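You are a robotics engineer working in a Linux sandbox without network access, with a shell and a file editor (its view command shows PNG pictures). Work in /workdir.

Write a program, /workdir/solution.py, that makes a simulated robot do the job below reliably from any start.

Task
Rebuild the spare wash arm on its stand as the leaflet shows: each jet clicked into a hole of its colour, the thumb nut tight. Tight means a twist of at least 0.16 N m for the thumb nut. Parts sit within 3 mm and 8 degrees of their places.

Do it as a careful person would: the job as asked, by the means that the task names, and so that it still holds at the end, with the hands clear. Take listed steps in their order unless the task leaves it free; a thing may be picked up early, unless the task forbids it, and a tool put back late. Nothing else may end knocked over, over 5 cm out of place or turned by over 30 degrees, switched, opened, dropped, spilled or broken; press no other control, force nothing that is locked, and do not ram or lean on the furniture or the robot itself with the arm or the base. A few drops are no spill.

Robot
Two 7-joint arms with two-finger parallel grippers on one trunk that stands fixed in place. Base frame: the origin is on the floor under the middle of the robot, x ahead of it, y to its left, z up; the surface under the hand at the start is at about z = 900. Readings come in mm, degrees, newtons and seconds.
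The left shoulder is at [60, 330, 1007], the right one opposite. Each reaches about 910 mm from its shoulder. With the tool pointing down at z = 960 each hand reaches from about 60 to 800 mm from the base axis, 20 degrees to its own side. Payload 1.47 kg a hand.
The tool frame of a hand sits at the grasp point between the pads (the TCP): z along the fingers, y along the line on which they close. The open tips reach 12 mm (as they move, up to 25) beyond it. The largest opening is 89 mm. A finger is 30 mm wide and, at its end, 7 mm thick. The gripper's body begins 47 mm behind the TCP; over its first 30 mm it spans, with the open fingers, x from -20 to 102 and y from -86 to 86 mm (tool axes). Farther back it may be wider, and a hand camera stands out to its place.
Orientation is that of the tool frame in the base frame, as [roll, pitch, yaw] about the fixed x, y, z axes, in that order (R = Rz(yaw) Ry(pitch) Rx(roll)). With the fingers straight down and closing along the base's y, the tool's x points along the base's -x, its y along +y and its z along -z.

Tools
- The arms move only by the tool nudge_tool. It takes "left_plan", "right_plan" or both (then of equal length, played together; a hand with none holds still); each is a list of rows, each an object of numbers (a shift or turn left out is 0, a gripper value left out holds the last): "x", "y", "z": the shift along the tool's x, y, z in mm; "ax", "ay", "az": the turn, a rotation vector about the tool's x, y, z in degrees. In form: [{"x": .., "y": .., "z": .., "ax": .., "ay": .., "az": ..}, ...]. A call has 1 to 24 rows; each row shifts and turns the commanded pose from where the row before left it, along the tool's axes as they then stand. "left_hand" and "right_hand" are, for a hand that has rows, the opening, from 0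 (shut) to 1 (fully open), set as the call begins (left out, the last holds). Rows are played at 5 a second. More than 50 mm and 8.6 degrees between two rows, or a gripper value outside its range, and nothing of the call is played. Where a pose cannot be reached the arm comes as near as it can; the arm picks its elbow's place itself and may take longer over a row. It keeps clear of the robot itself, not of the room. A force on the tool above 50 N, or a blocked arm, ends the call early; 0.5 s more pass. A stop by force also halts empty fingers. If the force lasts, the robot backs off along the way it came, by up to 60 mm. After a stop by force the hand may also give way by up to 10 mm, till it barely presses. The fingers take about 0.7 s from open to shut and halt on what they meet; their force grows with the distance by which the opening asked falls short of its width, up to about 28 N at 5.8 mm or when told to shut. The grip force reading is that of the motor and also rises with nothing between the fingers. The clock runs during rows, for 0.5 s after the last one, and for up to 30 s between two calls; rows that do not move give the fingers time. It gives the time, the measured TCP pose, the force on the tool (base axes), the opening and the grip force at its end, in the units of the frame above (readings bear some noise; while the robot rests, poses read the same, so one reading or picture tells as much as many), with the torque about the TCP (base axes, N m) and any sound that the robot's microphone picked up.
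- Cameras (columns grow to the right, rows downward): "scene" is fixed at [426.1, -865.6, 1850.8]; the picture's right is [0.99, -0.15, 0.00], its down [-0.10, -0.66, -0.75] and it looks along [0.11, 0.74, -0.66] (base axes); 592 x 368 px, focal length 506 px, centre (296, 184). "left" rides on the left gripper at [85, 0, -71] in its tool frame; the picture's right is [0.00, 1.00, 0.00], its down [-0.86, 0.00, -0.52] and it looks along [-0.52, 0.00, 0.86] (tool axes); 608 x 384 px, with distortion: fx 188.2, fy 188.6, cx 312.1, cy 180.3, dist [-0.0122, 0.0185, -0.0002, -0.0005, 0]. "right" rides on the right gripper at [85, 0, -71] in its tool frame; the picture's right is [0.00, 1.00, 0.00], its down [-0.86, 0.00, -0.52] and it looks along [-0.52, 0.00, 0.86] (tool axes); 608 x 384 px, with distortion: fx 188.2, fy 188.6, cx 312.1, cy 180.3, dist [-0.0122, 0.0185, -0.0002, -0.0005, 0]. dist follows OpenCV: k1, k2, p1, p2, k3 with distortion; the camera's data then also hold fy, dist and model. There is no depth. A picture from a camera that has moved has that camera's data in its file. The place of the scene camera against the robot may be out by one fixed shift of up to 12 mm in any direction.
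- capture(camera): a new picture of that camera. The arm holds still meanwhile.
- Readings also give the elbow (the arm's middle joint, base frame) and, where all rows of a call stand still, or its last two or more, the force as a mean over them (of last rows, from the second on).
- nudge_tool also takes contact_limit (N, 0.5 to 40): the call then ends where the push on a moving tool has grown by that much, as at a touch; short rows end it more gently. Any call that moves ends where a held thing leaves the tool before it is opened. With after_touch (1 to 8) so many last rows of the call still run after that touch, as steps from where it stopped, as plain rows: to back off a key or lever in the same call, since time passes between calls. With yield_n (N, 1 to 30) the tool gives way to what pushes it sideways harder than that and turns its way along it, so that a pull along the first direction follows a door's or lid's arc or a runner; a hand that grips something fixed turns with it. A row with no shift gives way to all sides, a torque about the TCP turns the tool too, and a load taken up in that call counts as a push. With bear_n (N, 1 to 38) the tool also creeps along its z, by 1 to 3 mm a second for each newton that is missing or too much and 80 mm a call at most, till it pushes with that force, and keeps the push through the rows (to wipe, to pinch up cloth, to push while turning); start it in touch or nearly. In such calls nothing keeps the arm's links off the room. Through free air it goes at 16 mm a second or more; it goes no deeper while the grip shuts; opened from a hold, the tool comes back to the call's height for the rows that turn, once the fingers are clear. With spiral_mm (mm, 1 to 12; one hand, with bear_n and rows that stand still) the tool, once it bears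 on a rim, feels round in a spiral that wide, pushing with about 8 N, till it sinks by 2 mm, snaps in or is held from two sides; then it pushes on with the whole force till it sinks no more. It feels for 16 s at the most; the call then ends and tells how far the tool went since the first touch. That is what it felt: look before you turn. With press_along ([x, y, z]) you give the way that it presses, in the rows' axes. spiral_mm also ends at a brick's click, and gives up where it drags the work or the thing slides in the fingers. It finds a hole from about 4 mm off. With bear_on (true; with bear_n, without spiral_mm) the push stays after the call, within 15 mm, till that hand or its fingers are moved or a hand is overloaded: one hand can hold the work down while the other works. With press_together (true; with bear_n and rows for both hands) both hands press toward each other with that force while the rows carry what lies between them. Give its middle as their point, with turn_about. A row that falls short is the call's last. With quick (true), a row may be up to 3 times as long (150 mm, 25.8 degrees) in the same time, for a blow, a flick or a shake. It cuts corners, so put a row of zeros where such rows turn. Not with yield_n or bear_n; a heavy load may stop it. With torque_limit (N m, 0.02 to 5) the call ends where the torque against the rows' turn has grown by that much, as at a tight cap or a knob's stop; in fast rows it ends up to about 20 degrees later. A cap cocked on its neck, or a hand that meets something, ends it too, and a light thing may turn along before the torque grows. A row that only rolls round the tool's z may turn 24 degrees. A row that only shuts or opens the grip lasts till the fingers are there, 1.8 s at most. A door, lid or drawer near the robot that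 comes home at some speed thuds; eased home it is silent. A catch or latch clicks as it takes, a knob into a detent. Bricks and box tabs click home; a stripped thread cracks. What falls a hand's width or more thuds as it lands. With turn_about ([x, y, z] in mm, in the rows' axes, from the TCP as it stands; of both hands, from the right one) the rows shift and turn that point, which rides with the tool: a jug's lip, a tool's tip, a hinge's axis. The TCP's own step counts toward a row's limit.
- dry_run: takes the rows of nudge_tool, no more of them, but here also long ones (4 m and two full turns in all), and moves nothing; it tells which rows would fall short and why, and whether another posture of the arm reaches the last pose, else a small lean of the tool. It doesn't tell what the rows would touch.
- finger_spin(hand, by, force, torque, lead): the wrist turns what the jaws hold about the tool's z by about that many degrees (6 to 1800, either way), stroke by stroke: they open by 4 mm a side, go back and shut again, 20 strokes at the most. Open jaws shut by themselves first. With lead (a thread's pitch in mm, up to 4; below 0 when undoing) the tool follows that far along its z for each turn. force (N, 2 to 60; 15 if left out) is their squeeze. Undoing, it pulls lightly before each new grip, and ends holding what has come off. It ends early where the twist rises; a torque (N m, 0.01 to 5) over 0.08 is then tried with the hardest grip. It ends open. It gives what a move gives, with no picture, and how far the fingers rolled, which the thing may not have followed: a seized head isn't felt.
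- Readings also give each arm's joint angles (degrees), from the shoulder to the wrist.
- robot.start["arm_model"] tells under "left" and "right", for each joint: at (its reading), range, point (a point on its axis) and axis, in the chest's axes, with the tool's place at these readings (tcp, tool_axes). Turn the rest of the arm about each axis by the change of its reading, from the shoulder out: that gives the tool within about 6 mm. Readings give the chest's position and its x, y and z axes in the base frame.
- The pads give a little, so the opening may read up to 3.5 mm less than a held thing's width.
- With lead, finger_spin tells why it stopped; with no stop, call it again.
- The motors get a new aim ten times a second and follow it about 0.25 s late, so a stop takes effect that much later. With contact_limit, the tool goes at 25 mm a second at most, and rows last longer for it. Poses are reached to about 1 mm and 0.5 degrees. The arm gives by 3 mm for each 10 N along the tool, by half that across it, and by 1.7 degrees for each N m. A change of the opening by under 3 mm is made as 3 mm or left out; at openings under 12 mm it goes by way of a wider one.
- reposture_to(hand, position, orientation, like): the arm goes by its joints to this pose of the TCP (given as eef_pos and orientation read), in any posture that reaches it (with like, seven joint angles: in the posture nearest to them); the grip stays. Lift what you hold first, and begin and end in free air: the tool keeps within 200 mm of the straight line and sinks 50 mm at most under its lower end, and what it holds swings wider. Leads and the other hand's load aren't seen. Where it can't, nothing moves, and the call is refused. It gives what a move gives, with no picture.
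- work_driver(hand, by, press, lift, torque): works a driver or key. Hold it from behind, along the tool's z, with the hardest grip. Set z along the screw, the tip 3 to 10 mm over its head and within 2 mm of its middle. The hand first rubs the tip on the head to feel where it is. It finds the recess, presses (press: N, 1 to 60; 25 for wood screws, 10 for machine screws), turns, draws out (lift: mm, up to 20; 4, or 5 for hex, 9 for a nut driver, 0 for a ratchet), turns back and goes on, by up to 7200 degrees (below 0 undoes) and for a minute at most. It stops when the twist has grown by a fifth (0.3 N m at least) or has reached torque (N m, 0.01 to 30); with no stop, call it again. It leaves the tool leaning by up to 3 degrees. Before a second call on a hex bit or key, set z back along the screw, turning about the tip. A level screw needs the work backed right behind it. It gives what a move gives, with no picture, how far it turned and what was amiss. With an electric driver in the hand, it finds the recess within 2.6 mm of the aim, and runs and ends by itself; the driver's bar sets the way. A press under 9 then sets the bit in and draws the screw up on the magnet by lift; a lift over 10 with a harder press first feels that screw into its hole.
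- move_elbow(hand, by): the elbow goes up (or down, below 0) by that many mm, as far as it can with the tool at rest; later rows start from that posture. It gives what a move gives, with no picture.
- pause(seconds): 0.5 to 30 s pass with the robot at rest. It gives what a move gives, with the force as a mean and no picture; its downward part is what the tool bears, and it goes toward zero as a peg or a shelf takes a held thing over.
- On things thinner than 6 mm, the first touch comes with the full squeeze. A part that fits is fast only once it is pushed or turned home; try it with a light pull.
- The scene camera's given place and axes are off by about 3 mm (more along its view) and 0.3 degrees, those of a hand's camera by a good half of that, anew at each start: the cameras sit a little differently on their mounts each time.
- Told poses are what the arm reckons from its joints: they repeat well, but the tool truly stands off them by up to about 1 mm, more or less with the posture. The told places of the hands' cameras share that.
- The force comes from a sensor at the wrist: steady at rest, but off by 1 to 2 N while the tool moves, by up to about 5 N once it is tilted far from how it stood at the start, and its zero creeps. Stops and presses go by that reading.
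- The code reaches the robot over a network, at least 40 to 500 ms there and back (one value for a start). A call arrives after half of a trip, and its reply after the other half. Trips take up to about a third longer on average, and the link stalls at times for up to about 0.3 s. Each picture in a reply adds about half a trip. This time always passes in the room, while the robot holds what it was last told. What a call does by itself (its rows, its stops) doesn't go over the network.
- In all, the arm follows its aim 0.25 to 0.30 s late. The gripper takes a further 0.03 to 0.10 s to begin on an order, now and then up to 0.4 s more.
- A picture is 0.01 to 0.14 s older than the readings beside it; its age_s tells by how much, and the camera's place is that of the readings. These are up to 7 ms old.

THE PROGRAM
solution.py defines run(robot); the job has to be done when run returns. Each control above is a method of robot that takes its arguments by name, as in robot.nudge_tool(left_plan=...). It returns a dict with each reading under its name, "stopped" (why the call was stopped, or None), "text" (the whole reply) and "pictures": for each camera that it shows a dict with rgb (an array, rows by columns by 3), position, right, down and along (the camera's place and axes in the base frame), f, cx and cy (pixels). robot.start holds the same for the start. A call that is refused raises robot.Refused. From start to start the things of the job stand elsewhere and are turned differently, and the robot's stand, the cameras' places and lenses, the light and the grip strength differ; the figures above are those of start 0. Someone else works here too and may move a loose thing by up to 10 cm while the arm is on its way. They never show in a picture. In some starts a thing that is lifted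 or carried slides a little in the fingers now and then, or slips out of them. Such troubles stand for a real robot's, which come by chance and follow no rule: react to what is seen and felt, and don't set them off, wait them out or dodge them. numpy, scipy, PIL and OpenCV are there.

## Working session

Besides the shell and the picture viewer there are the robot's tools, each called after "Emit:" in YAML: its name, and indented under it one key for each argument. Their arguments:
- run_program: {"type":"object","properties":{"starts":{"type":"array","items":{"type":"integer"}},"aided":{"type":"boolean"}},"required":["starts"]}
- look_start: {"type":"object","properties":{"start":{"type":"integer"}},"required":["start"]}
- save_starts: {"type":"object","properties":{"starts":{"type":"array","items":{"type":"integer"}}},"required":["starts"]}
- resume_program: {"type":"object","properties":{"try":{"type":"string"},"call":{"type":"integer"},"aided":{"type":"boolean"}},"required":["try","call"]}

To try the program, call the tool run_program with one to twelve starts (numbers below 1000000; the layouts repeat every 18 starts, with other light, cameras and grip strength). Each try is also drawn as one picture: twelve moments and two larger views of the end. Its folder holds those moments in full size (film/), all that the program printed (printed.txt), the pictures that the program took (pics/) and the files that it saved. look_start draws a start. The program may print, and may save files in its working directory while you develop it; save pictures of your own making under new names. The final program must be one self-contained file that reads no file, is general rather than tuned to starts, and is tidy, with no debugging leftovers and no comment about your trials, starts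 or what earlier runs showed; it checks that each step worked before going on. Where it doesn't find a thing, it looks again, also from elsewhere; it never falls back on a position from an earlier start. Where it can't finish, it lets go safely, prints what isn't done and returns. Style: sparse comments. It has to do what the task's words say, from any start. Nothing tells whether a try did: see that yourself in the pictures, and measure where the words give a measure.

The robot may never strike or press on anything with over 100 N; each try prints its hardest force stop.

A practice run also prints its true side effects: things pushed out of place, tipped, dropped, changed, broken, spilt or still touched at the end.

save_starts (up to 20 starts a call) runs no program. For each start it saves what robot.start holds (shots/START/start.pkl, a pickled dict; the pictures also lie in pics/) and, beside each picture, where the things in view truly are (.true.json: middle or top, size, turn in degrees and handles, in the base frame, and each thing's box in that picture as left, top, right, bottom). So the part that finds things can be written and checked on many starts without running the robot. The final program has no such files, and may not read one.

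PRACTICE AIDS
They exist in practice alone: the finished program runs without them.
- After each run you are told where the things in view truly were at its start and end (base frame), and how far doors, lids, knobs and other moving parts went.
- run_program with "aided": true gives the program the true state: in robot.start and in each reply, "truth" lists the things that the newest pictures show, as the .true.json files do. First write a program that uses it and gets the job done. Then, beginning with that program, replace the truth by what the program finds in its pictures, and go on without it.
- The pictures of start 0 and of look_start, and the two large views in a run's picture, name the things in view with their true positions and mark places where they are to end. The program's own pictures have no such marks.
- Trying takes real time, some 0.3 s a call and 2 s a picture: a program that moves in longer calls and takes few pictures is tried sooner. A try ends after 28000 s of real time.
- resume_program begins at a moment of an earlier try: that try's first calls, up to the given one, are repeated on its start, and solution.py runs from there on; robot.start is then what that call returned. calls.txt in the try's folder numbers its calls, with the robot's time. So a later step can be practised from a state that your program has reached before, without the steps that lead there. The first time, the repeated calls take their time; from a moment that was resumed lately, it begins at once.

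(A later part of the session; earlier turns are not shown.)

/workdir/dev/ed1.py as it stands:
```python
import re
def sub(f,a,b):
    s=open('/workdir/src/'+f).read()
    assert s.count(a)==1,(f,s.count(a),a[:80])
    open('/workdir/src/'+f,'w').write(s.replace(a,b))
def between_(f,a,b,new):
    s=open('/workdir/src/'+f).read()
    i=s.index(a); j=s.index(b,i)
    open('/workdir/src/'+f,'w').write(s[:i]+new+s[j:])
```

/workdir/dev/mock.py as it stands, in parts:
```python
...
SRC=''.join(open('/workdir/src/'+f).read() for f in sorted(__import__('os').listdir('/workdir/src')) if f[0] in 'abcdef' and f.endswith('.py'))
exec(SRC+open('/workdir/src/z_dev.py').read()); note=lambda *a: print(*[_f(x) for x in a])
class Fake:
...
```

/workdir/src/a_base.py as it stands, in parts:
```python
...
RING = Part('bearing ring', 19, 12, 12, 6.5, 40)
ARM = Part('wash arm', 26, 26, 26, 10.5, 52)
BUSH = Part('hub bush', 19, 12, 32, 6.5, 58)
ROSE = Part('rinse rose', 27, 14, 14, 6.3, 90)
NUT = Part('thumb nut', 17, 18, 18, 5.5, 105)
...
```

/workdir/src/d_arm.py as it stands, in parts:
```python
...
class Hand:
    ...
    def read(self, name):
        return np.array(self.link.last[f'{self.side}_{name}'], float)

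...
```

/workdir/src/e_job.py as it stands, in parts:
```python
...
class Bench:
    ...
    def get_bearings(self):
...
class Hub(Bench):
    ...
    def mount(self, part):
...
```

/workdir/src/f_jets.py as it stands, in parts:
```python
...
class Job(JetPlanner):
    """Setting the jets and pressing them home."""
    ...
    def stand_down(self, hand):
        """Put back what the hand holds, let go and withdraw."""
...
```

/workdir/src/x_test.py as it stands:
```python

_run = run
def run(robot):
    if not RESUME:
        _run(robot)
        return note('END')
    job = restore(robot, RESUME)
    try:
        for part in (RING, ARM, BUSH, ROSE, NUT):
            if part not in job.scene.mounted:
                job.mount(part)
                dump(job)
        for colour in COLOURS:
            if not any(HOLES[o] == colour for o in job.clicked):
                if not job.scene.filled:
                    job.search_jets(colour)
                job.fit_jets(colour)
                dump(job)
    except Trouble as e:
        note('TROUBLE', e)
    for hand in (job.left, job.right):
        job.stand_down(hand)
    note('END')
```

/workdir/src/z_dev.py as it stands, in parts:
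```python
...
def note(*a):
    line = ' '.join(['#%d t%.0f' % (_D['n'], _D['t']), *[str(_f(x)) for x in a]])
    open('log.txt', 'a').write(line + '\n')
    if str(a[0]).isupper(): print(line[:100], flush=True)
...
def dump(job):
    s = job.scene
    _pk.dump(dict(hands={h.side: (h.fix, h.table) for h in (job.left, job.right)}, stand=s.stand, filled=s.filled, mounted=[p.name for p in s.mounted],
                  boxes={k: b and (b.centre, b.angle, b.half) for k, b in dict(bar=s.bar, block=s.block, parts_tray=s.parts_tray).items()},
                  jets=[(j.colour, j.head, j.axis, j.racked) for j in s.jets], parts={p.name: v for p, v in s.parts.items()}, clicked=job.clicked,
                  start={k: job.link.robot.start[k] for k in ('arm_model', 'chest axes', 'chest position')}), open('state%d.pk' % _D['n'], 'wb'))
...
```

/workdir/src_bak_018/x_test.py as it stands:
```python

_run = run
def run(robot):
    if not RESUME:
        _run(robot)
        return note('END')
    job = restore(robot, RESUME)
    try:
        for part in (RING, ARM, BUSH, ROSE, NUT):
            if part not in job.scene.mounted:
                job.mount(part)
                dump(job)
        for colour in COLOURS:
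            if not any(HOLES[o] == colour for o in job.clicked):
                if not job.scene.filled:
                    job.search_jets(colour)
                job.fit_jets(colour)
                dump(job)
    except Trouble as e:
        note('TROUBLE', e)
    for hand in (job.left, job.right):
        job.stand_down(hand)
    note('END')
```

```bash
cd /workdir && ls runs/019_start108 runs/019_start108/pics runs/019_start111/pics && sed -n 60,135p runs/019_start108/calls.txt | cut -c1-170
```

```text
runs/019_start108:
calls.txt
film
film.png
pics
printed.txt
solution.py

runs/019_start108/pics:
000_left.json
000_left.png
000_right.json
000_right.png
000_scene.json
000_scene.png
009_left.json
009_left.png
013_left.json
013_left.png
018_right.json
018_right.png
021_right.json
021_right.png
029_right.json
029_right.png
033_right.json
033_right.png
037_right.json
037_right.png
047_left.json
047_left.png
051_left.json
051_left.png
055_left.json
055_left.png
059_left.json
059_left.png
064_left.json
064_left.png
074_left.json
074_left.png
102_left.json
102_left.png
110_left.json
110_left.png
114_left.json
114_left.png
117_left.json
117_left.png
120_left.json
120_left.png
124_left.json
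124_left.png
127_left.json
127_left.png
130_left.json
130_left.png
134_left.json
134_left.png
137_left.json
137_left.png
141_left.json
141_left.png
144_left.json
144_left.png
147_left.json
147_left.png
151_left.json
151_left.png

runs/019_start111/pics:
000_left.json
000_left.png
000_right.json
000_right.png
000_scene.json
000_scene.png
009_left.json
009_left.png
013_left.json
013_left.png
018_right.json
018_right.png
022_right.json
022_right.png
030_right.json
030_right.png
034_right.json
034_right.png
038_right.json
038_right.png
047_left.json
047_left.png
051_left.json
051_left.png
055_left.json
055_left.png
059_left.json
059_left.png
064_left.json
064_left.png
077_left.json
077_left.png
096_left.json
096_left.png
104_left.json
104_left.png
131_left.json
131_left.png
141_left.json
141_left.png
60 109.5 s nudge_tool
61 110.3 s nudge_tool
62 111.2 s nudge_tool
63 112.4 s nudge_tool
64 119.9 s nudge_tool
65 120.8 s nudge_tool
66 121.7 s nudge_tool
67 122.9 s nudge_tool
68 123.8 s nudge_tool
69 125.0 s nudge_tool
70 125.9 s nudge_tool
71 127.5 s nudge_tool
72 128.4 s nudge_tool
73 129.9 s nudge_tool
74 130.8 s nudge_tool
75 131.7 s nudge_tool
76 132.6 s nudge_tool
77 134.0 s nudge_tool
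78 135.5 s nudge_tool
79 138.2 s nudge_tool
80 139.2 s nudge_tool
81 140.3 s pause
82 140.5 s capture
83 142.0 s nudge_tool
84 143.9 s nudge_tool
85 145.5 s nudge_tool
86 146.8 s nudge_tool
87 148.2 s nudge_tool
88 149.3 s pause
89 149.4 s capture
90 152.2 s nudge_tool
91 153.3 s pause
92 153.5 s capture
93 155.6 s nudge_tool
94 156.8 s pause
95 156.9 s capture
96 158.7 s nudge_tool
97 159.8 s pause
98 159.9 s capture
99 161.8 s nudge_tool
100 162.9 s pause
101 163.0 s capture
102 165.2 s nudge_tool
103 166.3 s pause
104 166.5 s capture
105 168.2 s nudge_tool
106 169.4 s pause
107 169.5 s capture
108 171.3 s nudge_tool
109 172.4 s pause
110 172.6 s capture
111 175.5 s nudge_tool
112 176.7 s pause
113 176.8 s capture
114 179.3 s nudge_tool
115 180.5 s pause
116 180.6 s capture
117 182.6 s nudge_tool
118 183.7 s pause
119 183.8 s capture
120 186.8 s nudge_tool
121 187.9 s pause
122 188.1 s capture
123 190.0 s nudge_tool
124 191.1 s pause
125 191.2 s capture
126 194.8 s nudge_tool
127 197.4 s nudge_tool
128 198.9 s nudge_tool
129 200.7 s nudge_tool
130 204.4 s nudge_tool
```

View /workdir/runs/019_start108/film.png

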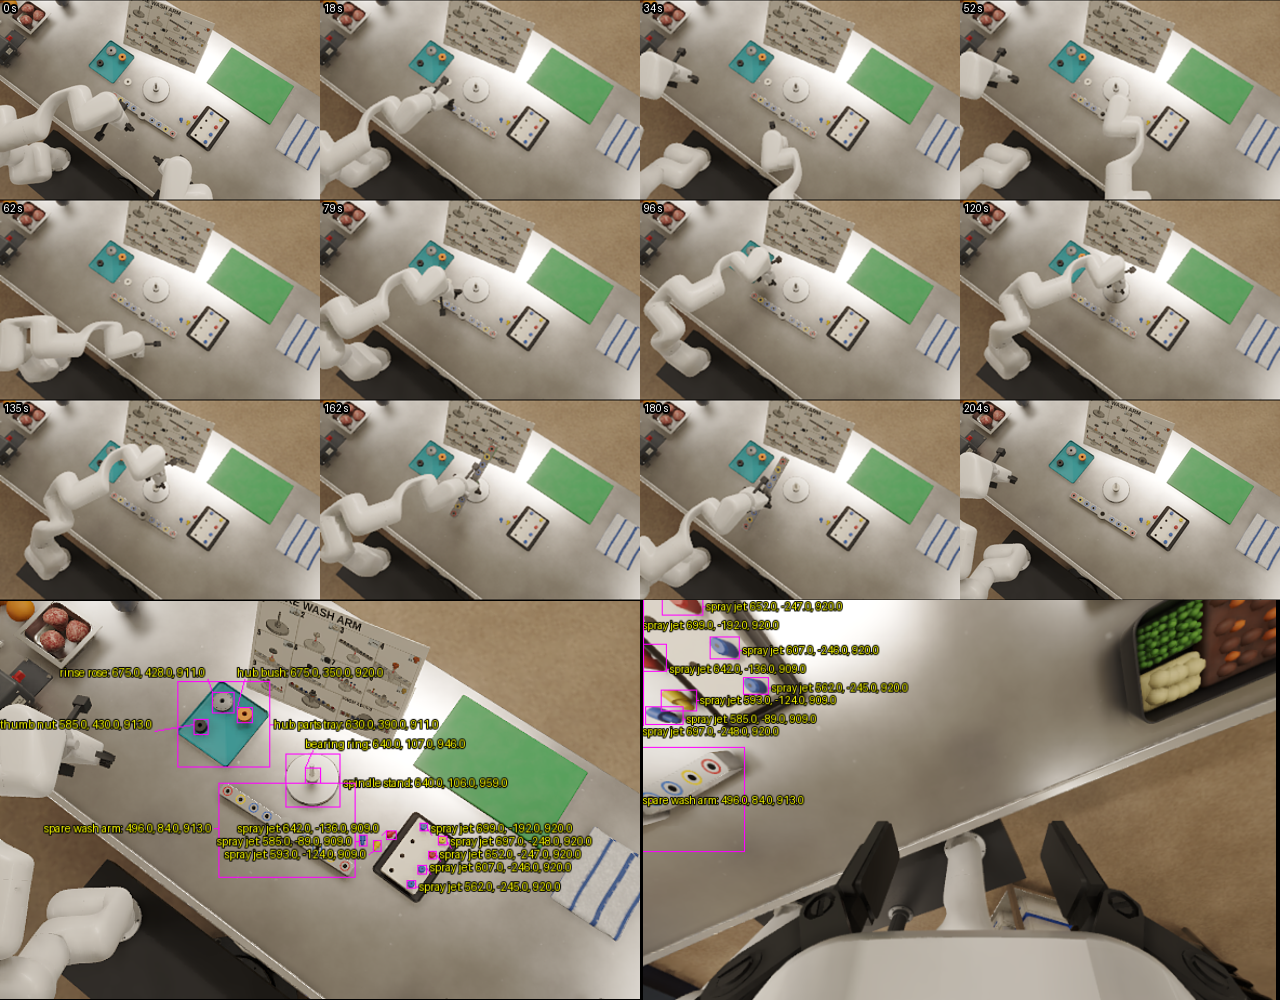

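View /workdir/runs/019_start111/film.png

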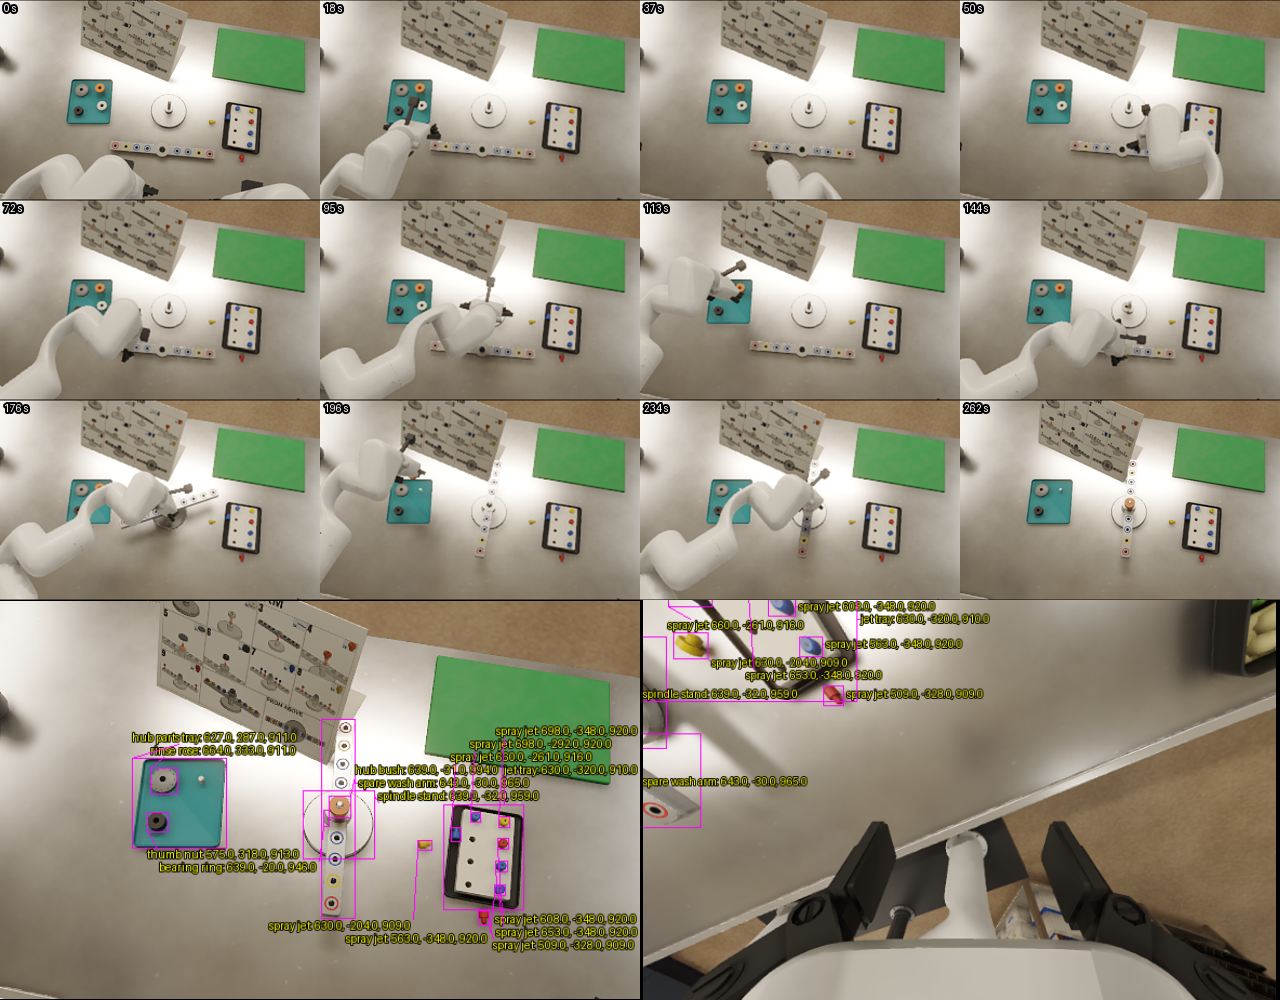

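```bash
cd /workdir && cat > dev/mont.py <<'EOF'
import sys, cv2, numpy as np
out, cols = sys.argv[1], int(sys.argv[2])
ims=[]
for f in sys.argv[3:]:
    im=cv2.imread(f); im=cv2.resize(im,(608,384)); cv2.putText(im,f.split('/')[-1],(5,18),0,.6,(0,0,255),2); ims.append(im)
while len(ims)%cols: ims.append(0*ims[0])
cv2.imwrite(out,np.vstack([np.hstack(ims[i:i+cols]) for i in range(0,len(ims),cols)]))
EOF
P=runs/019_start108/pics; python3 dev/mont.py /tmp/a.png 2 $P/102_left.png $P/110_left.png $P/114_left.png $P/117_left.png $P/120_left.png $P/124_left.png
P=runs/019_start111/pics; python3 dev/mont.py /tmp/b.png 2 $P/059_left.png $P/064_left.png $P/077_left.png $P/096_left.png $P/104_left.png $P/141_left.png; ls runs/019_start111/film; cat $P/077_left.json; sed -n 44,153p runs/019_start111/calls.txt | tr '\n' ';' | sed 's/nudge_tool/n/g'
```

```text
00_0s.png
01_18s.png
02_37s.png
03_50s.png
04_72s.png
05_95s.png
06_113s.png
07_144s.png
08_176s.png
09_196s.png
10_234s.png
11_262s.png
{"position": [689.9, -57.7, 1158.1], "right": [-0.5261, -0.8505, 0.0028], "down": [-0.8344, 0.5169, 0.1915], "along": [-0.1643, 0.0985, -0.9815], "f": 188.2, "cx": 312.1, "cy": 180.3, "fy": 188.6, "dist": [-0.0122, 0.0185, -0.0002, -0.0005, 0], "model": "radial", "age_s": 0.055}44 96.0 s pause;45 96.1 s capture;46 99.0 s n;47 100.1 s n;48 101.3 s pause;49 101.5 s capture;50 103.8 s n;51 104.7 s n;52 106.2 s n;53 107.1 s n;54 108.0 s n;55 109.9 s n;56 111.3 s n;57 112.8 s n;58 115.4 s n;59 116.6 s pause;60 116.8 s capture;61 118.6 s n;62 119.7 s n;63 120.6 s n;64 121.5 s n;65 122.4 s n;66 123.3 s n;67 124.2 s n;68 125.5 s n;69 136.2 s n;70 137.3 s n;71 138.8 s n;72 140.4 s n;73 142.6 s n;74 143.7 s n;75 144.8 s pause;76 145.0 s capture;77 146.6 s n;78 148.4 s n;79 150.1 s n;80 151.2 s n;81 152.7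 s n;82 153.9 s pause;83 154.0 s capture;84 155.5 s n;85 156.5 s n;86 157.4 s n;87 158.3 s n;88 159.2 s n;89 160.1 s n;90 164.1 s n;91 165.1 s n;92 167.4 s n;93 168.4 s n;94 170.8 s n;95 171.7 s n;96 172.6 s n;97 175.8 s n;98 176.9 s n;99 178.9 s n;100 179.8 s n;101 180.7 s n;102 181.6 s n;103 183.1 s n;104 184.4 s n;105 186.6 s n;106 187.8 s pause;107 188.0 s capture;108 189.6 s n;109 191.1 s n;110 191.9 s n;111 193.8 s n;112 195.1 s n;113 196.5 s n;114 199.4 s n;115 200.5 s pause;116 200.7 s capture;117 202.5 s n;118 203.5 s n;119 204.4 s n;120 206.3 s n;121 210.0 s n;122 211.2 s n;123 212.6 s n;124 213.7 s n;125 215.1 s n;126 216.4 s n;127 217.8 s n;128 218.9 s pause;129 220.4 s n;130 221.9 s n;131 223.4 s n;132 224.8 s n;133 226.4 s n;134 227.9 s n;135 230.1 s n;136 232.3 s n;137 234.3 s n;138 236.4 s n;139 238.5 s n;140 239.5 s n;141 240.7 s pause;142 242.1 s n;143 243.6 s n;144 245.1 s n;145 246.6 s n;146 248.7 s n;147 250.2 s n;148 252.2 s n;149 253.7 s n;150 255.7 s n;151 256.3 s n;152 257.6 s n;153 261.9 s n;
```

View /tmp/a.png

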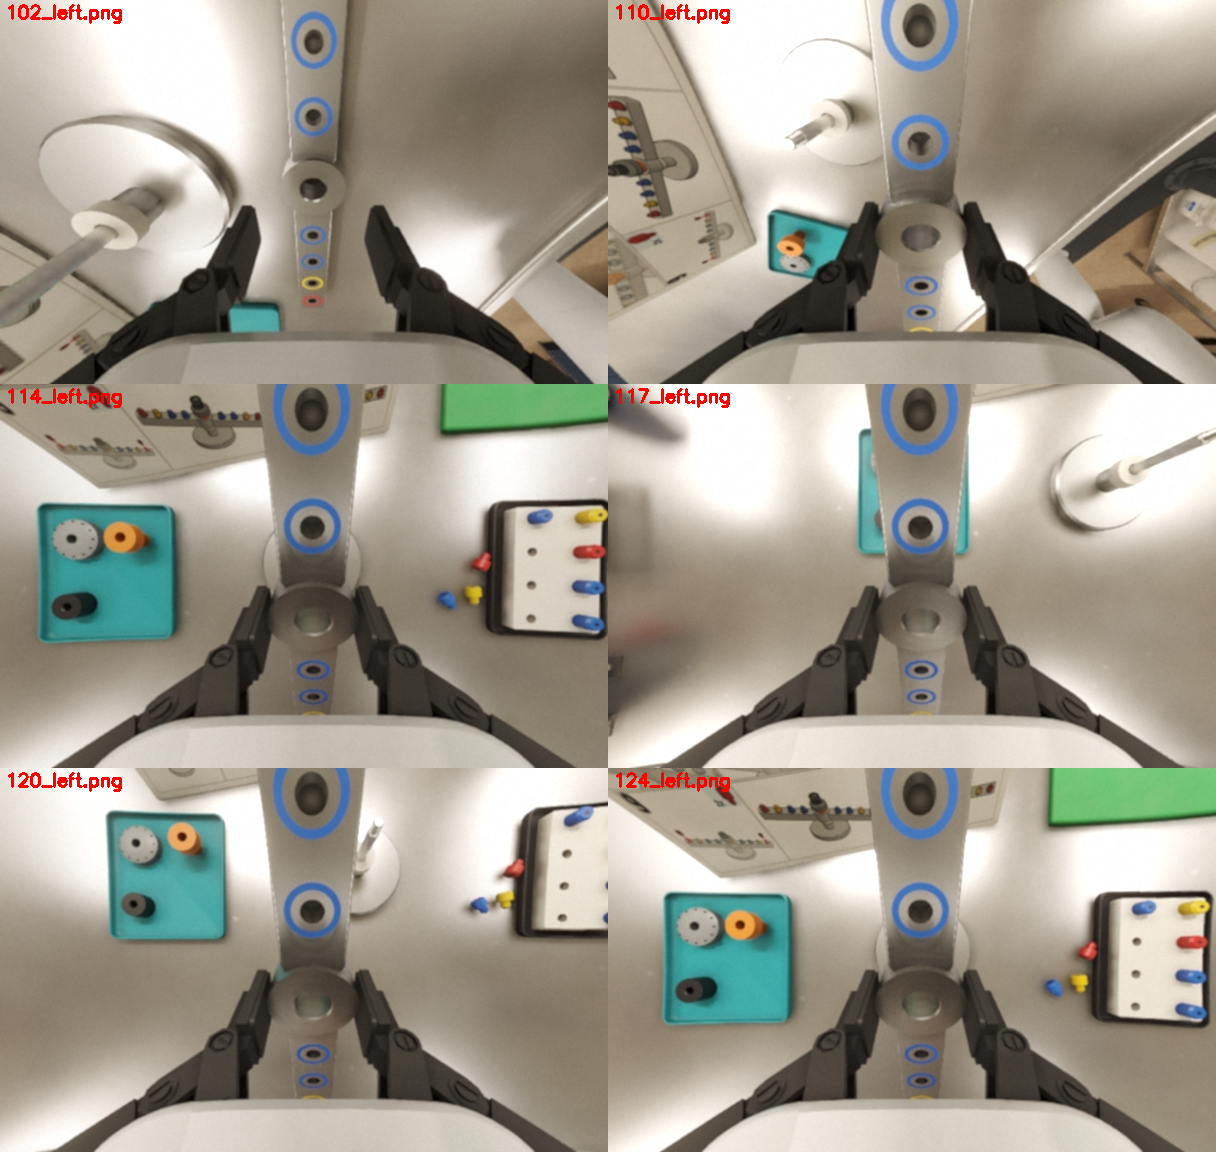

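View /tmp/b.png

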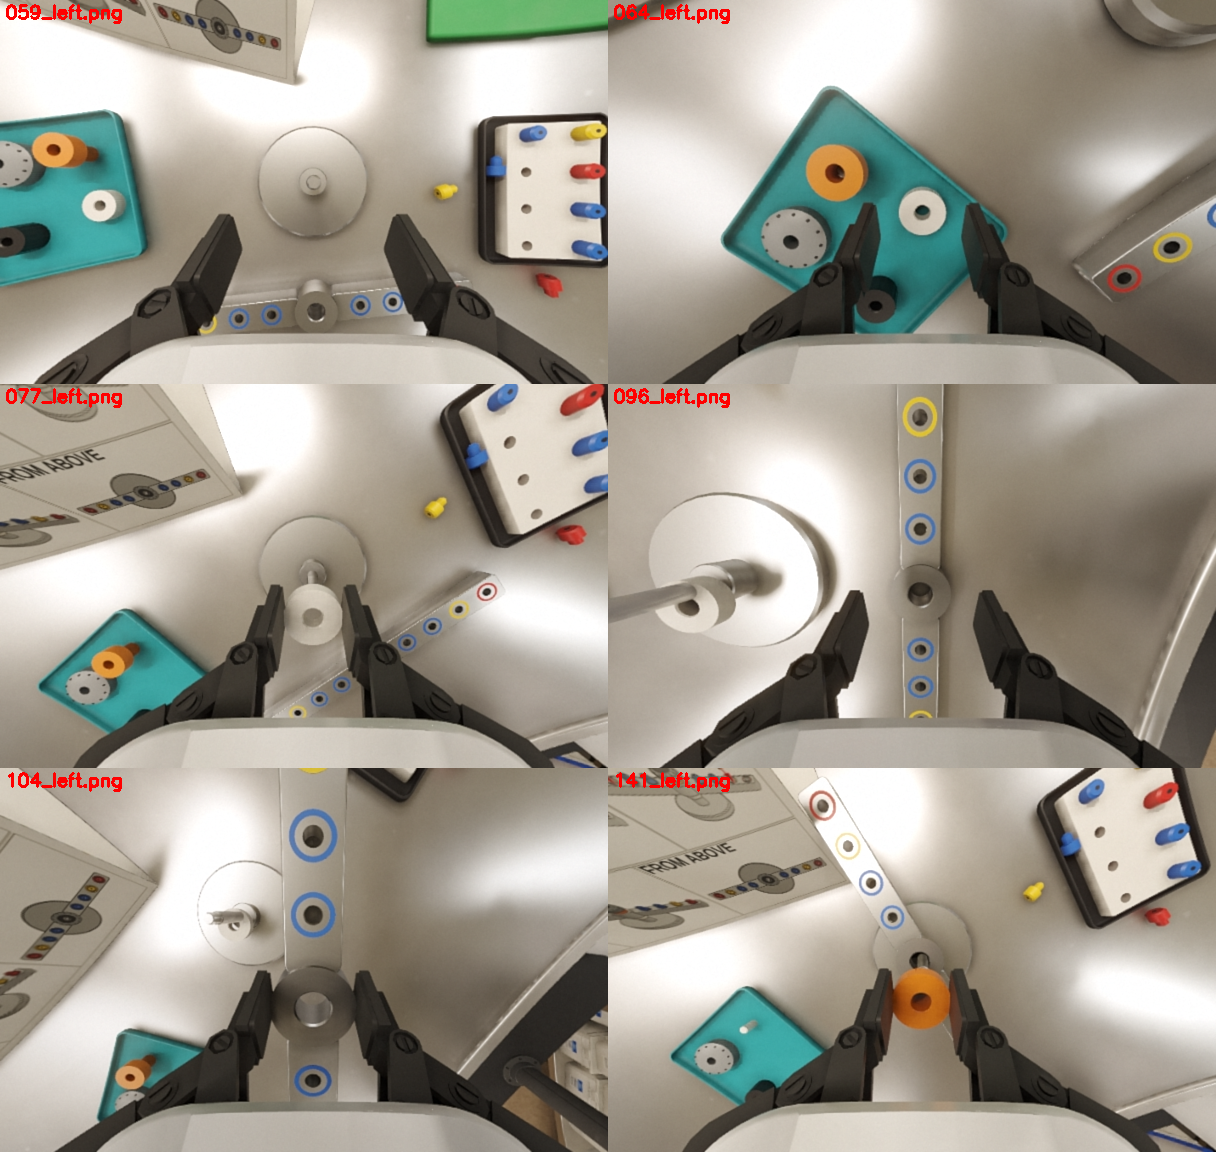

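```bash
cd /workdir && python3 - <<'EOF'
exec(open('dev/ed1.py').read())
sub('z_dev.py', '''    if not RESUME:
        _run(robot)
''', '''    if STOP:
        job = Job(robot)
        try:
            job.get_bearings()
            for part in (RING, ARM, BUSH, ROSE, NUT)[:STOP]:
                dump(job)
                job.mount(part)
            dump(job)
        except Trouble as e:
            note('TROUBLE', e)
        for hand in (job.left, job.right):
            job.stand_down(hand)
        return note('END')
    if not RESUME:
        _run(robot)
''') if '_run(robot)\n        return note' in open('src/z_dev.py').read() else print('in x_test?')
EOF
grep -n "_run" src/*.py; cat pr.sh
```

```text
in x_test?
src/x_test.py:2:_run = run
src/x_test.py:5:        _run(robot)
#!/bin/bash
# usage: pr.sh run-folder-prefix [width]
for d in /workdir/runs/$1*; do echo "== $d"; cut -c2-${2:-170} $d/log.txt; done
```

```bash
cd /workdir && python3 - <<'EOF'
exec(open('dev/ed1.py').read())
sub('x_test.py', '''    if not RESUME:
        _run(robot)
''', '''    if STOP:
        job = Job(robot)
        try:
            job.get_bearings()
            for part in (RING, ARM, BUSH, ROSE, NUT)[:STOP]:
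                dump(job)
                job.mount(part)
            dump(job)
        except Trouble as e:
            note('TROUBLE', e)
        for hand in (job.left, job.right):
            job.stand_down(hand)
        return note('END')
    if not RESUME:
        _run(robot)
''')
EOF
sed -i 's|echo "RESUME = .*")|echo "RESUME = '"'"'${1:+/workdir/runs/$1}'"'"'"; echo "STOP = ${STOP:-0}")|' build.sh; cat build.sh; STOP=2 ./build.sh; tail -3 solution.py
```

```text
#!/bin/bash
# usage: build.sh [state file to resume from]
cd /workdir/src; (cat a_base.py b_vis.py c_vis.py d_arm.py e_job.py f_jets.py x_test.py z_dev.py; echo "RESUME = '${1:+/workdir/runs/$1}'"; echo "STOP = ${STOP:-0}") > ../solution.py; python3 -m py_compile ../solution.py && wc -l ../solution.py; date
2165 ../solution.py
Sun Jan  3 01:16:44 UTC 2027
    return job
RESUME = ''
STOP = 2
```

Emit:
run_program:
  starts: [111,108]
  aided: true

```text
start 111: the program ran to its end; ended at 196 s after 115 calls; force stops 0; side effects: none; picture: runs/020_start111/film.png
truly, at the start (base frame, mm): spindle stand middle [642.0, -30.0, 959.0], turned -93.0 degrees; bearing ring middle [613.0, 234.0, 910.0], turned -2.0 degrees; spare wash arm middle [484.0, -33.0, 913.0], turned -84.0 degrees; hub bush middle [678.0, 256.0, 920.0], turned -79.0 degrees; rinse rose middle [664.0, 333.0, 911.0], turned -79.0 degrees; thumb nut middle [575.0, 318.0, 913.0], turned -79.0 degrees; spray jet middle [608.0, -348.0, 920.0], turned -90.0 degrees; spray jet middle [660.0, -261.0, 916.0], turned -96.0 degrees; spray jet middle [630.0, -204.0, 909.0], turned -74.0 degrees; spray jet middle [653.0, -348.0, 920.0], turned -90.0 degrees; spray jet middle [698.0, -292.0, 920.0], turned -90.0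 degrees; spray jet middle [563.0, -348.0, 920.0], turned -90.0 degrees; spray jet middle [698.0, -348.0, 920.0], turned -90.0 degrees; spray jet middle [509.0, -328.0, 909.0], turned -171.0 degrees; label drawer middle [351.0, -100.0, 771.0], slid to 0.0 (shut 0.0, open 240.0)
truly, at the end (base frame, mm): spindle stand middle [642.0, -30.0, 959.0], turned -93.0 degrees; bearing ring middle [642.0, -29.0, 946.0], turned 8.0 degrees; spare wash arm middle [643.0, -29.0, 965.0], turned -60.0 degrees; hub bush middle [678.0, 256.0, 920.0], turned -79.0 degrees; rinse rose middle [664.0, 333.0, 911.0], turned -79.0 degrees; thumb nut middle [575.0, 318.0, 913.0], turned -79.0 degrees; spray jet middle [608.0, -348.0, 920.0], turned -90.0 degrees; spray jet middle [660.0, -261.0, 916.0], turned -96.0 degrees; spray jet middle [630.0, -204.0, 909.0], turned -74.0 degrees; spray jet middle [653.0, -348.0, 920.0], turned -90.0 degrees; spray jet middle [698.0, -292.0, 920.0], turned -90.0 degrees; spray jet middle [563.0, -348.0, 920.0], turned -90.0 degrees; spray jet middle [698.0, -348.0, 920.0], turned -90.0 degrees; spray jet middle [509.0, -328.0, 909.0], turned -171.0 degrees; jet tray middle [630.0, -320.0, 910.0], turned -90.0 degrees; hub parts tray middle [627.0, 287.0, 911.0], turned -79.0 degrees
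truly, parts that move: label drawer slides from 0 (shut) to 240 (open) mm: 0 at the start, 0 to 0 on the way, 0 at the end
#115 t196 END

start 108: the program ran to its end; ended at 193 s after 116 calls; force stops 0; side effects: none; picture: runs/020_start108/film.png
truly, at the start (base frame, mm): spindle stand middle [640.0, 106.0, 959.0], turned -87.0 degrees; bearing ring middle [589.0, 250.0, 906.0], turned 27.0 degrees; spare wash arm middle [495.0, 82.0, 913.0], turned -87.0 degrees; hub bush middle [675.0, 350.0, 920.0], turned -90.0 degrees; rinse rose middle [675.0, 428.0, 911.0], turned -90.0 degrees; thumb nut middle [585.0, 430.0, 913.0], turned -90.0 degrees; spray jet middle [607.0, -246.0, 920.0], turned -91.0 degrees; spray jet middle [585.0, -89.0, 909.0], turned -143.0 degrees; spray jet middle [593.0, -124.0, 909.0], turned 97.0 degrees; spray jet middle [652.0, -247.0, 920.0], turned -91.0 degrees; spray jet middle [699.0, -192.0, 920.0], turned -91.0 degrees; spray jet middle [562.0, -245.0, 920.0], turned -91.0 degrees; spray jet middle [697.0, -248.0, 920.0], turned -91.0 degrees; spray jet middle [642.0, -136.0, 909.0], turned -28.0 degrees; label drawer middle [351.0, 0.0, 771.0], slid to 0.0 (shut 0.0, open 240.0); jet tray middle [631.0, -218.0, 910.0], turned -91.0 degrees
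truly, at the end (base frame, mm): spindle stand middle [640.0, 106.0, 959.0], turned -87.0 degrees; bearing ring middle [640.0, 107.0, 946.0], turned 15.0 degrees; spare wash arm middle [640.0, 106.0, 965.0], turned -68.0 degrees; hub bush middle [675.0, 350.0, 920.0], turned -90.0 degrees; rinse rose middle [675.0, 428.0, 911.0], turned -90.0 degrees; thumb nut middle [585.0, 430.0, 913.0], turned -90.0 degrees; spray jet middle [607.0, -246.0, 920.0], turned -91.0 degrees; spray jet middle [585.0, -89.0, 909.0], turned -143.0 degrees; spray jet middle [593.0, -124.0, 909.0], turned 97.0 degrees; spray jet middle [652.0, -247.0, 920.0], turned -91.0 degrees; spray jet middle [699.0, -192.0, 920.0], turned -91.0 degrees; spray jet middle [562.0, -245.0, 920.0], turned -91.0 degrees; spray jet middle [697.0, -248.0, 920.0], turned -91.0 degrees; spray jet middle [642.0, -136.0, 909.0], turned -28.0 degrees; hub parts tray middle [630.0, 390.0, 911.0], turned -90.0 degrees
truly, parts that move: label drawer slides from 0 (shut) to 240 (open) mm: 0 at the start, 0 to 0 on the way, 0 at the end
#116 t193 END
```

```bash
cd /workdir && ./pr.sh 020
```

```text
== /workdir/runs/020_start108
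29 t54 fix right 899.7 [-0.9 -1.3 -4.2 0.  0.1 -0.1]
42 t82 fix left 899.9 [ 0.5 -0.  4. -0.1 0.  0.1]
42 t82 jets [bR bR bL bR yL yR rR rL]
42 t82    err hub bush [0.9 2. ]
42 t82    err thumb nut [0.6 1.9]
42 t82    err rinse rose [1.7 1.5]
42 t82    err bearing ring [-1. -0.5]
45 t94 stays 0.75
45 t94    err stand [-0.8 0.8]
45 t94 plan bearing ring -8.66 0 -21.06
49 t99    err bearing ring [ 0.3 -0.7]
58 t110 stays 0.59
58 t110 in hand bearing ring [0.3 0.1 0. ]
58 t110    err bearing ring [ 1. -0.] dz -0.3 tilt 1
64 t117 lowered bearing ring True 116.8 [-0.1 -0.1 -0.2]
65 t123    > nudge_tool stopped in row 3 (left hand): it sank and bears again, or is held from two sides; the commanded pose is now the measured []
65 t123 spiral 46.21 [ 2.4 -0.1 46.2]
66 t124 lowered bearing ring False 49.2 [0. 0.2 0. ]
71 t129 spindle [ 0.5 0. -0.1] [-0.5 0.1 -0.4]
75 t134 spindle [ 0.3 -0.4 0.4] [ 0.5 0.6 -0.8]
78 t138 plan wash arm -87.36 0 -68.0
82 t143    err spare wash [-0.1 -0.1]
89 t152 stays 0.43
89 t152 in hand wash arm [ 0.5 -1. -1. ]
89 t152    err spare wash [ 0.5 -0.5] dz 0.9 tilt 0
97 t164 lowered wash arm True 51.21 [ 0.2 -0.2 -2.5]
102 t172 spindle [ 2.2 -4. -0.3] [-1.7 4.3 -0.7]
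107 t180 spindle [-3.3 -1.2 -0.6] [5.4 1.7 0.1]
116 t193 END
== /workdir/runs/020_start111
29 t53 fix right 900.7 [ 0. -1.1 -0.7 -0.1 -0. -0.1]
42 t80 fix left 900.2 [ 0.3 -0.4 3.8 -0.2 0. -0.1]
42 t80 jets [bR bL bR bR yL yR rL rR]
42 t80    err hub bush [1.1 1.6]
42 t80    err thumb nut [-0.  2.3]
42 t80    err rinse rose [0.6 1.5]
42 t80    err bearing ring [0.6 0.9]
45 t91 stays 0.8
45 t91    err stand [-1.4 0.8]
45 t91 plan bearing ring -39.74 20 -31.74
49 t98    err bearing ring [ 0.5 -0.5]
57 t108 stays 0.46
57 t108 in hand bearing ring [ 0.2 -0.1 0. ]
57 t108    err bearing ring [-0.4 0.1] dz 0.5 tilt 0
65 t117 lowered bearing ring True 91.8 [ 0.8 0.3 -0.5]
66 t126    > nudge_tool stopped in row 3 (left hand): it sank and bears again, or is held from two sides; the commanded pose is now the measured []
66 t126 spiral 40.98 [ 1.8 -0.4 41. ]
67 t128 lowered bearing ring False 49.9 [-0.6 0.5 -1.1]
72 t133 spindle [ 0.6 -0.4 0.2] [ 0.  0.2 -0.2]
76 t138 spindle [-0.5 -0.9 0.1] [ 0.3 -0.1 0.1]
79 t142 plan wash arm -84.24 20 -60.0
83 t146    err spare wash [ 0.1 -0.2]
90 t156 stays 0.52
90 t156 in hand wash arm [-0. -0.3 0. ]
90 t156    err spare wash [0.2 0. ] dz 1.42 tilt 0
96 t166 lowered wash arm True 52.1 [-0.9 0.4 -2.5]
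101 t175 spindle [ 2.2 -4.8 -0.2] [-2.2 3.7 -0.1]
109 t186 spindle [-4.4 -2.4 -0.7] [4. 1.7 0.5]
115 t196 END
```

```bash
cd /workdir && cat > dev/probe.py <<'EOF'
def run(robot):
    print(robot.start['text'][:1500])
    for cam in ('left', 'scene'):
        r = robot.capture(camera=cam)
        for t in r.get('truth') or []:
            if any(k in t['name'] for k in ('ring', 'stand', 'wash')): print(cam, {k: v for k, v in t.items() if k != 'box'})
EOF
cp dev/probe.py solution.py
```

```text
(no output)
```

Emit:
resume_program:
  try: "019_start111"
  call: 68
  aided: true

```text
start 111: the program ran to its end; ended at 126 s after 2 calls; force stops 0; side effects: wa bearing is still touched; picture: runs/021_start111/film.png
truly, at the start (base frame, mm): spindle stand middle [642.0, -30.0, 959.0], turned -93.0 degrees; bearing ring middle [613.0, 234.0, 910.0], turned -2.0 degrees; spare wash arm middle [484.0, -33.0, 913.0], turned -84.0 degrees; hub bush middle [678.0, 256.0, 920.0], turned -79.0 degrees; rinse rose middle [664.0, 333.0, 911.0], turned -79.0 degrees; thumb nut middle [575.0, 318.0, 913.0], turned -79.0 degrees; spray jet middle [608.0, -348.0, 920.0], turned -90.0 degrees; spray jet middle [660.0, -261.0, 916.0], turned -96.0 degrees; spray jet middle [630.0, -204.0, 909.0], turned -74.0 degrees; spray jet middle [653.0, -348.0, 920.0], turned -90.0 degrees; spray jet middle [698.0, -292.0, 920.0], turned -90.0 degrees; spray jet middle [563.0, -348.0, 920.0], turned -90.0 degrees; spray jet middle [698.0, -348.0, 920.0], turned -90.0 degrees; spray jet middle [509.0, -328.0, 909.0], turned -171.0 degrees; label drawer middle [351.0, -100.0, 771.0], slid to 0.0 (shut 0.0, open 240.0)
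truly, at the end (base frame, mm): spindle stand middle [642.0, -30.0, 959.0], turned -93.0 degrees; bearing ring middle [640.0, -29.0, 1023.0], turned 6.0 degrees; spare wash arm middle [484.0, -33.0, 913.0], turned -84.0 degrees; hub bush middle [678.0, 256.0, 920.0], turned -79.0 degrees; rinse rose middle [664.0, 333.0, 911.0], turned -79.0 degrees; thumb nut middle [575.0, 318.0, 913.0], turned -79.0 degrees; spray jet middle [608.0, -348.0, 920.0], turned -90.0 degrees; spray jet middle [660.0, -261.0, 916.0], turned -96.0 degrees; spray jet middle [630.0, -204.0, 909.0], turned -74.0 degrees; spray jet middle [653.0, -348.0, 920.0], turned -90.0 degrees; spray jet middle [698.0, -292.0, 920.0], turned -90.0 degrees; spray jet middle [563.0, -348.0, 920.0], turned -90.0 degrees; spray jet middle [698.0, -348.0, 920.0], turned -90.0 degrees; spray jet middle [509.0, -328.0, 909.0], turned -171.0 degrees; jet tray middle [630.0, -320.0, 910.0], turned -90.0 degrees; wash arm leaflet middle [913.0, 176.0, 1033.0], turned -104.0 degrees
truly, parts that move: label drawer slides from 0 (shut) to 240 (open) mm: 0 at the start, 0 to 0 on the way, 0 at the end
t: 125.5
left_eef_pos: [640.8, -29.9, 1046.4]
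left_orientation: [-179.8, -19.9, -31.7]
left_contact_force: [-0.2, 0.2, -0.9]
left_ft_torque: [-0.12, -0.13, 0.01]
left_opening: 37.7
left_grasp_force: 27.3
left_joint angles: [14.1, 28.2, 24.7, 75.1, -14.4, 59.5, 7.7]
left_elbow: [230.0, 265.0, 1243.1]
right_eef_pos: [337.8, -469.7, 1149.4]
right_orientation: [-179.8, -10.1, -25.3]
right_contact_force: [-0.3, 0.3, 0.2]
right_ft_torque: [-0.04, -0.06, 0.0]
right_opening: 88.7
right_grasp_force: 0.1
right_joint angles: [17.9, -45.2, -24.9, 121.9, -21.2, 90.6, 21.5]
right_elbow: [-99.2, -404.1, 1246.9]
left joints allow a turn about the tool's z of: [200.0, -180.0]
chest position: [0.0, 0.0, 1007.1]
chest axes: [[1.0, 0.0, 0.0], [0.0, 1.0, 0.0], [0.0, 0.0, 1.0]]
stopped in row 3 (left hand): the force on the tool changed by as much as was asked; the commanded pose now lies on the row's line, as far along as the tool got
left {'name': 'spindle stand', 'centre': [642.0, -30.0, 959.0], 'size': [138.0, 139.0, 119.0], 'yaw': -93.0, 'tilt': 0, 'foot_top_z': [900.0, 1019.0]}
left {'name': 'bearing ring', 'centre': [640.0, -29.0, 1023.0], 'size': [38.0, 38.0, 12.0], 'yaw': 6.0, 'tilt': 2, 'foot_top_z': [1016.0, 1030.0]}
left {'name': 'spare wash arm', 'centre': [484.0, -33.0, 913.0], 'size': [390.0, 52.0, 26.0], 'yaw': -84.0, 'tilt': 0, 'foot_top_z': [900.0, 926.0]}
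left {'name': 'wash arm leaflet', 'centre': [913.0, 176.0, 1033.0], 'size': [420.0, 193.0, 265.0], 'yaw': -104.0, 'tilt': 0, 'foot_top_z': [900.0, 1165.0]}
scene {'name': 'spindle stand', 'centre': [642.0, -30.0, 959.0], 'size': [138.0, 139.0, 119.0], 'yaw': -93.0, 'tilt': 0, 'foot_top_z': [900.0, 1019.0]}
scene {'name': 'bearing ring', 'centre': [640.0, -29.0, 1023.0], 'size': [38.0, 38.0, 12.0], 'yaw': 6.0, 'tilt': 2, 'foot_top_z': [1016.0, 1030.0]}
scene {'name': 'spare wash arm', 'centre': [484.0, -33.0, 913.0], 'size': [390.0, 52.0, 26.0], 'yaw': -84.0, 'tilt': 0, 'foot_top_z': [900.0, 926.0]}
scene {'name': 'wash arm leaflet', 'centre': [913.0, 176.0, 1033.0], 'size': [420.0, 193.0, 265.0], 'yaw': -104.0, 'tilt': 0, 'foot_top_z': [900.0, 1165.0]}
```

Emit:
resume_program:
  try: "019_start111"
  call: 69
  aided: true

```text
start 111: the program ran to its end; ended at 137 s after 2 calls; force stops 0; side effects: wa stand is still touched; wa bearing is still touched; picture: runs/022_start111/film.png
truly, at the start (base frame, mm): spindle stand middle [642.0, -30.0, 959.0], turned -93.0 degrees; bearing ring middle [613.0, 234.0, 910.0], turned -2.0 degrees; spare wash arm middle [484.0, -33.0, 913.0], turned -84.0 degrees; hub bush middle [678.0, 256.0, 920.0], turned -79.0 degrees; rinse rose middle [664.0, 333.0, 911.0], turned -79.0 degrees; thumb nut middle [575.0, 318.0, 913.0], turned -79.0 degrees; spray jet middle [608.0, -348.0, 920.0], turned -90.0 degrees; spray jet middle [660.0, -261.0, 916.0], turned -96.0 degrees; spray jet middle [630.0, -204.0, 909.0], turned -74.0 degrees; spray jet middle [653.0, -348.0, 920.0], turned -90.0 degrees; spray jet middle [698.0, -292.0, 920.0], turned -90.0 degrees; spray jet middle [563.0, -348.0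, 920.0], turned -90.0 degrees; spray jet middle [698.0, -348.0, 920.0], turned -90.0 degrees; spray jet middle [509.0, -328.0, 909.0], turned -171.0 degrees; label drawer middle [351.0, -100.0, 771.0], slid to 0.0 (shut 0.0, open 240.0)
truly, at the end (base frame, mm): spindle stand middle [642.0, -30.0, 959.0], turned -93.0 degrees; bearing ring middle [642.0, -29.0, 947.0], turned 10.0 degrees; spare wash arm middle [484.0, -33.0, 913.0], turned -84.0 degrees; hub bush middle [678.0, 256.0, 920.0], turned -79.0 degrees; rinse rose middle [664.0, 333.0, 911.0], turned -79.0 degrees; thumb nut middle [575.0, 318.0, 913.0], turned -79.0 degrees; spray jet middle [608.0, -348.0, 920.0], turned -90.0 degrees; spray jet middle [660.0, -261.0, 916.0], turned -96.0 degrees; spray jet middle [630.0, -204.0, 909.0], turned -74.0 degrees; spray jet middle [653.0, -348.0, 920.0], turned -90.0 degrees; spray jet middle [698.0, -292.0, 920.0], turned -90.0 degrees; spray jet middle [563.0, -348.0, 920.0], turned -90.0 degrees; spray jet middle [698.0, -348.0, 920.0], turned -90.0 degrees; spray jet middle [509.0, -328.0, 909.0], turned -171.0 degrees; jet tray middle [630.0, -320.0, 910.0], turned -90.0 degrees; hub parts tray middle [627.0, 287.0, 911.0], turned -79.0 degrees
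truly, parts that move: label drawer slides from 0 (shut) to 240 (open) mm: 0 at the start, 0 to 0 on the way, 0 at the end
t: 136.2
left_eef_pos: [642.1, -29.5, 970.6]
left_orientation: [-179.6, -20.8, -31.8]
left_contact_force: [-0.9, 0.8, 5.5]
left_mean force: [-0.04, 0.33, 2.61]
left_ft_torque: [0.09, 0.13, 0.0]
left_opening: 37.1
left_grasp_force: 27.0
left_joint angles: [13.6, 29.3, 23.2, 86.2, -16.1, 46.5, 9.5]
left_elbow: [235.0, 266.0, 1239.1]
right_eef_pos: [337.6, -469.7, 1149.3]
right_orientation: [-179.8, -10.1, -25.3]
right_contact_force: [0.0, 0.4, 0.4]
right_mean force: [-0.04, 0.24, 0.38]
right_ft_torque: [-0.05, 0.0, -0.01]
right_opening: 88.7
right_grasp_force: 0.1
right_joint angles: [17.9, -45.1, -24.9, 121.8, -21.2, 90.6, 21.5]
right_elbow: [-98.9, -403.9, 1247.0]
left joints allow a turn about the tool's z of: [200.0, -180.0]
the left tool went since the first touch: [0.9, -0.3, -62.5]
chest position: [-0.2, 0.1, 1007.1]
chest axes: [[1.0, 0.0, 0.0002], [0.0, 1.0, -0.0001], [-0.0002, 0.0001, 1.0]]
left {'name': 'spindle stand', 'centre': [642.0, -30.0, 959.0], 'size': [138.0, 139.0, 119.0], 'yaw': -93.0, 'tilt': 0, 'foot_top_z': [900.0, 1019.0]}
left {'name': 'bearing ring', 'centre': [642.0, -29.0, 947.0], 'size': [38.0, 38.0, 12.0], 'yaw': 10.0, 'tilt': 5, 'foot_top_z': [939.0, 956.0]}
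left {'name': 'spare wash arm', 'centre': [484.0, -33.0, 913.0], 'size': [390.0, 52.0, 26.0], 'yaw': -84.0, 'tilt': 0, 'foot_top_z': [900.0, 926.0]}
scene {'name': 'spindle stand', 'centre': [642.0, -30.0, 959.0], 'size': [138.0, 139.0, 119.0], 'yaw': -93.0, 'tilt': 0, 'foot_top_z': [900.0, 1019.0]}
scene {'name': 'bearing ring', 'centre': [642.0, -29.0, 947.0], 'size': [38.0, 38.0, 12.0], 'yaw': 10.0, 'tilt': 6, 'foot_top_z': [939.0, 956.0]}
scene {'name': 'spare wash arm', 'centre': [484.0, -33.0, 913.0], 'size': [390.0, 52.0, 26.0], 'yaw': -84.0, 'tilt': 0, 'foot_top_z': [900.0, 926.0]}
```

```bash
cd /workdir && cat > solution.py <<'EOF'
def run(robot):
    print('\n'.join(l for l in robot.start['text'].split('\n') if l.startswith(('left_eef', 'left_ori', 'left_con', 'left_op', 'stop', 'heard'))))
    r = robot.capture(camera='left')
    for t in r.get('truth') or []:
        if any(k in t['name'] for k in ('ring', 'stand')): print({k: v for k, v in t.items() if k != 'box'})
EOF
```

```text
(no output)
```

Emit:
resume_program:
  try: "019_start111"
  call: 70
  aided: true

```text
start 111: the program ran to its end; ended at 138 s after 1 calls; force stops 0; side effects: wa stand is still touched; wa bearing is still touched; picture: runs/023_start111/film.png
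truly, at the start (base frame, mm): spindle stand middle [642.0, -30.0, 959.0], turned -93.0 degrees; bearing ring middle [613.0, 234.0, 910.0], turned -2.0 degrees; spare wash arm middle [484.0, -33.0, 913.0], turned -84.0 degrees; hub bush middle [678.0, 256.0, 920.0], turned -79.0 degrees; rinse rose middle [664.0, 333.0, 911.0], turned -79.0 degrees; thumb nut middle [575.0, 318.0, 913.0], turned -79.0 degrees; spray jet middle [608.0, -348.0, 920.0], turned -90.0 degrees; spray jet middle [660.0, -261.0, 916.0], turned -96.0 degrees; spray jet middle [630.0, -204.0, 909.0], turned -74.0 degrees; spray jet middle [653.0, -348.0, 920.0], turned -90.0 degrees; spray jet middle [698.0, -292.0, 920.0], turned -90.0 degrees; spray jet middle [563.0, -348.0, 920.0], turned -90.0 degrees; spray jet middle [698.0, -348.0, 920.0], turned -90.0 degrees; spray jet middle [509.0, -328.0, 909.0], turned -171.0 degrees; label drawer middle [351.0, -100.0, 771.0], slid to 0.0 (shut 0.0, open 240.0)
truly, at the end (base frame, mm): spindle stand middle [642.0, -30.0, 959.0], turned -93.0 degrees; bearing ring middle [642.0, -29.0, 947.0], turned 10.0 degrees; spare wash arm middle [484.0, -33.0, 913.0], turned -84.0 degrees; hub bush middle [678.0, 256.0, 920.0], turned -79.0 degrees; rinse rose middle [664.0, 333.0, 911.0], turned -79.0 degrees; thumb nut middle [575.0, 318.0, 913.0], turned -79.0 degrees; spray jet middle [608.0, -348.0, 920.0], turned -90.0 degrees; spray jet middle [660.0, -261.0, 916.0], turned -96.0 degrees; spray jet middle [630.0, -204.0, 909.0], turned -74.0 degrees; spray jet middle [653.0, -348.0, 920.0], turned -90.0 degrees; spray jet middle [698.0, -292.0, 920.0], turned -90.0 degrees; spray jet middle [563.0, -348.0, 920.0], turned -90.0 degrees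; spray jet middle [698.0, -348.0, 920.0], turned -90.0 degrees; spray jet middle [509.0, -328.0, 909.0], turned -171.0 degrees; jet tray middle [630.0, -320.0, 910.0], turned -90.0 degrees; hub parts tray middle [627.0, 287.0, 911.0], turned -79.0 degrees
truly, parts that move: label drawer slides from 0 (shut) to 240 (open) mm: 0 at the start, 0 to 0 on the way, 0 at the end
left_eef_pos: [641.8, -29.3, 970.6]
left_orientation: [-179.6, -20.6, -31.8]
left_contact_force: [-1.5, 1.3, 0.1]
left_opening: 37.1
stopped in row 2 (left hand): the force on the tool changed by as much as was asked; the commanded pose now lies on the row's line, as far along as the tool got
{'name': 'spindle stand', 'centre': [642.0, -30.0, 959.0], 'size': [138.0, 139.0, 119.0], 'yaw': -93.0, 'tilt': 0, 'foot_top_z': [900.0, 1019.0]}
{'name': 'bearing ring', 'centre': [642.0, -29.0, 947.0], 'size': [38.0, 38.0, 12.0], 'yaw': 10.0, 'tilt': 5, 'foot_top_z': [939.0, 956.0]}
```

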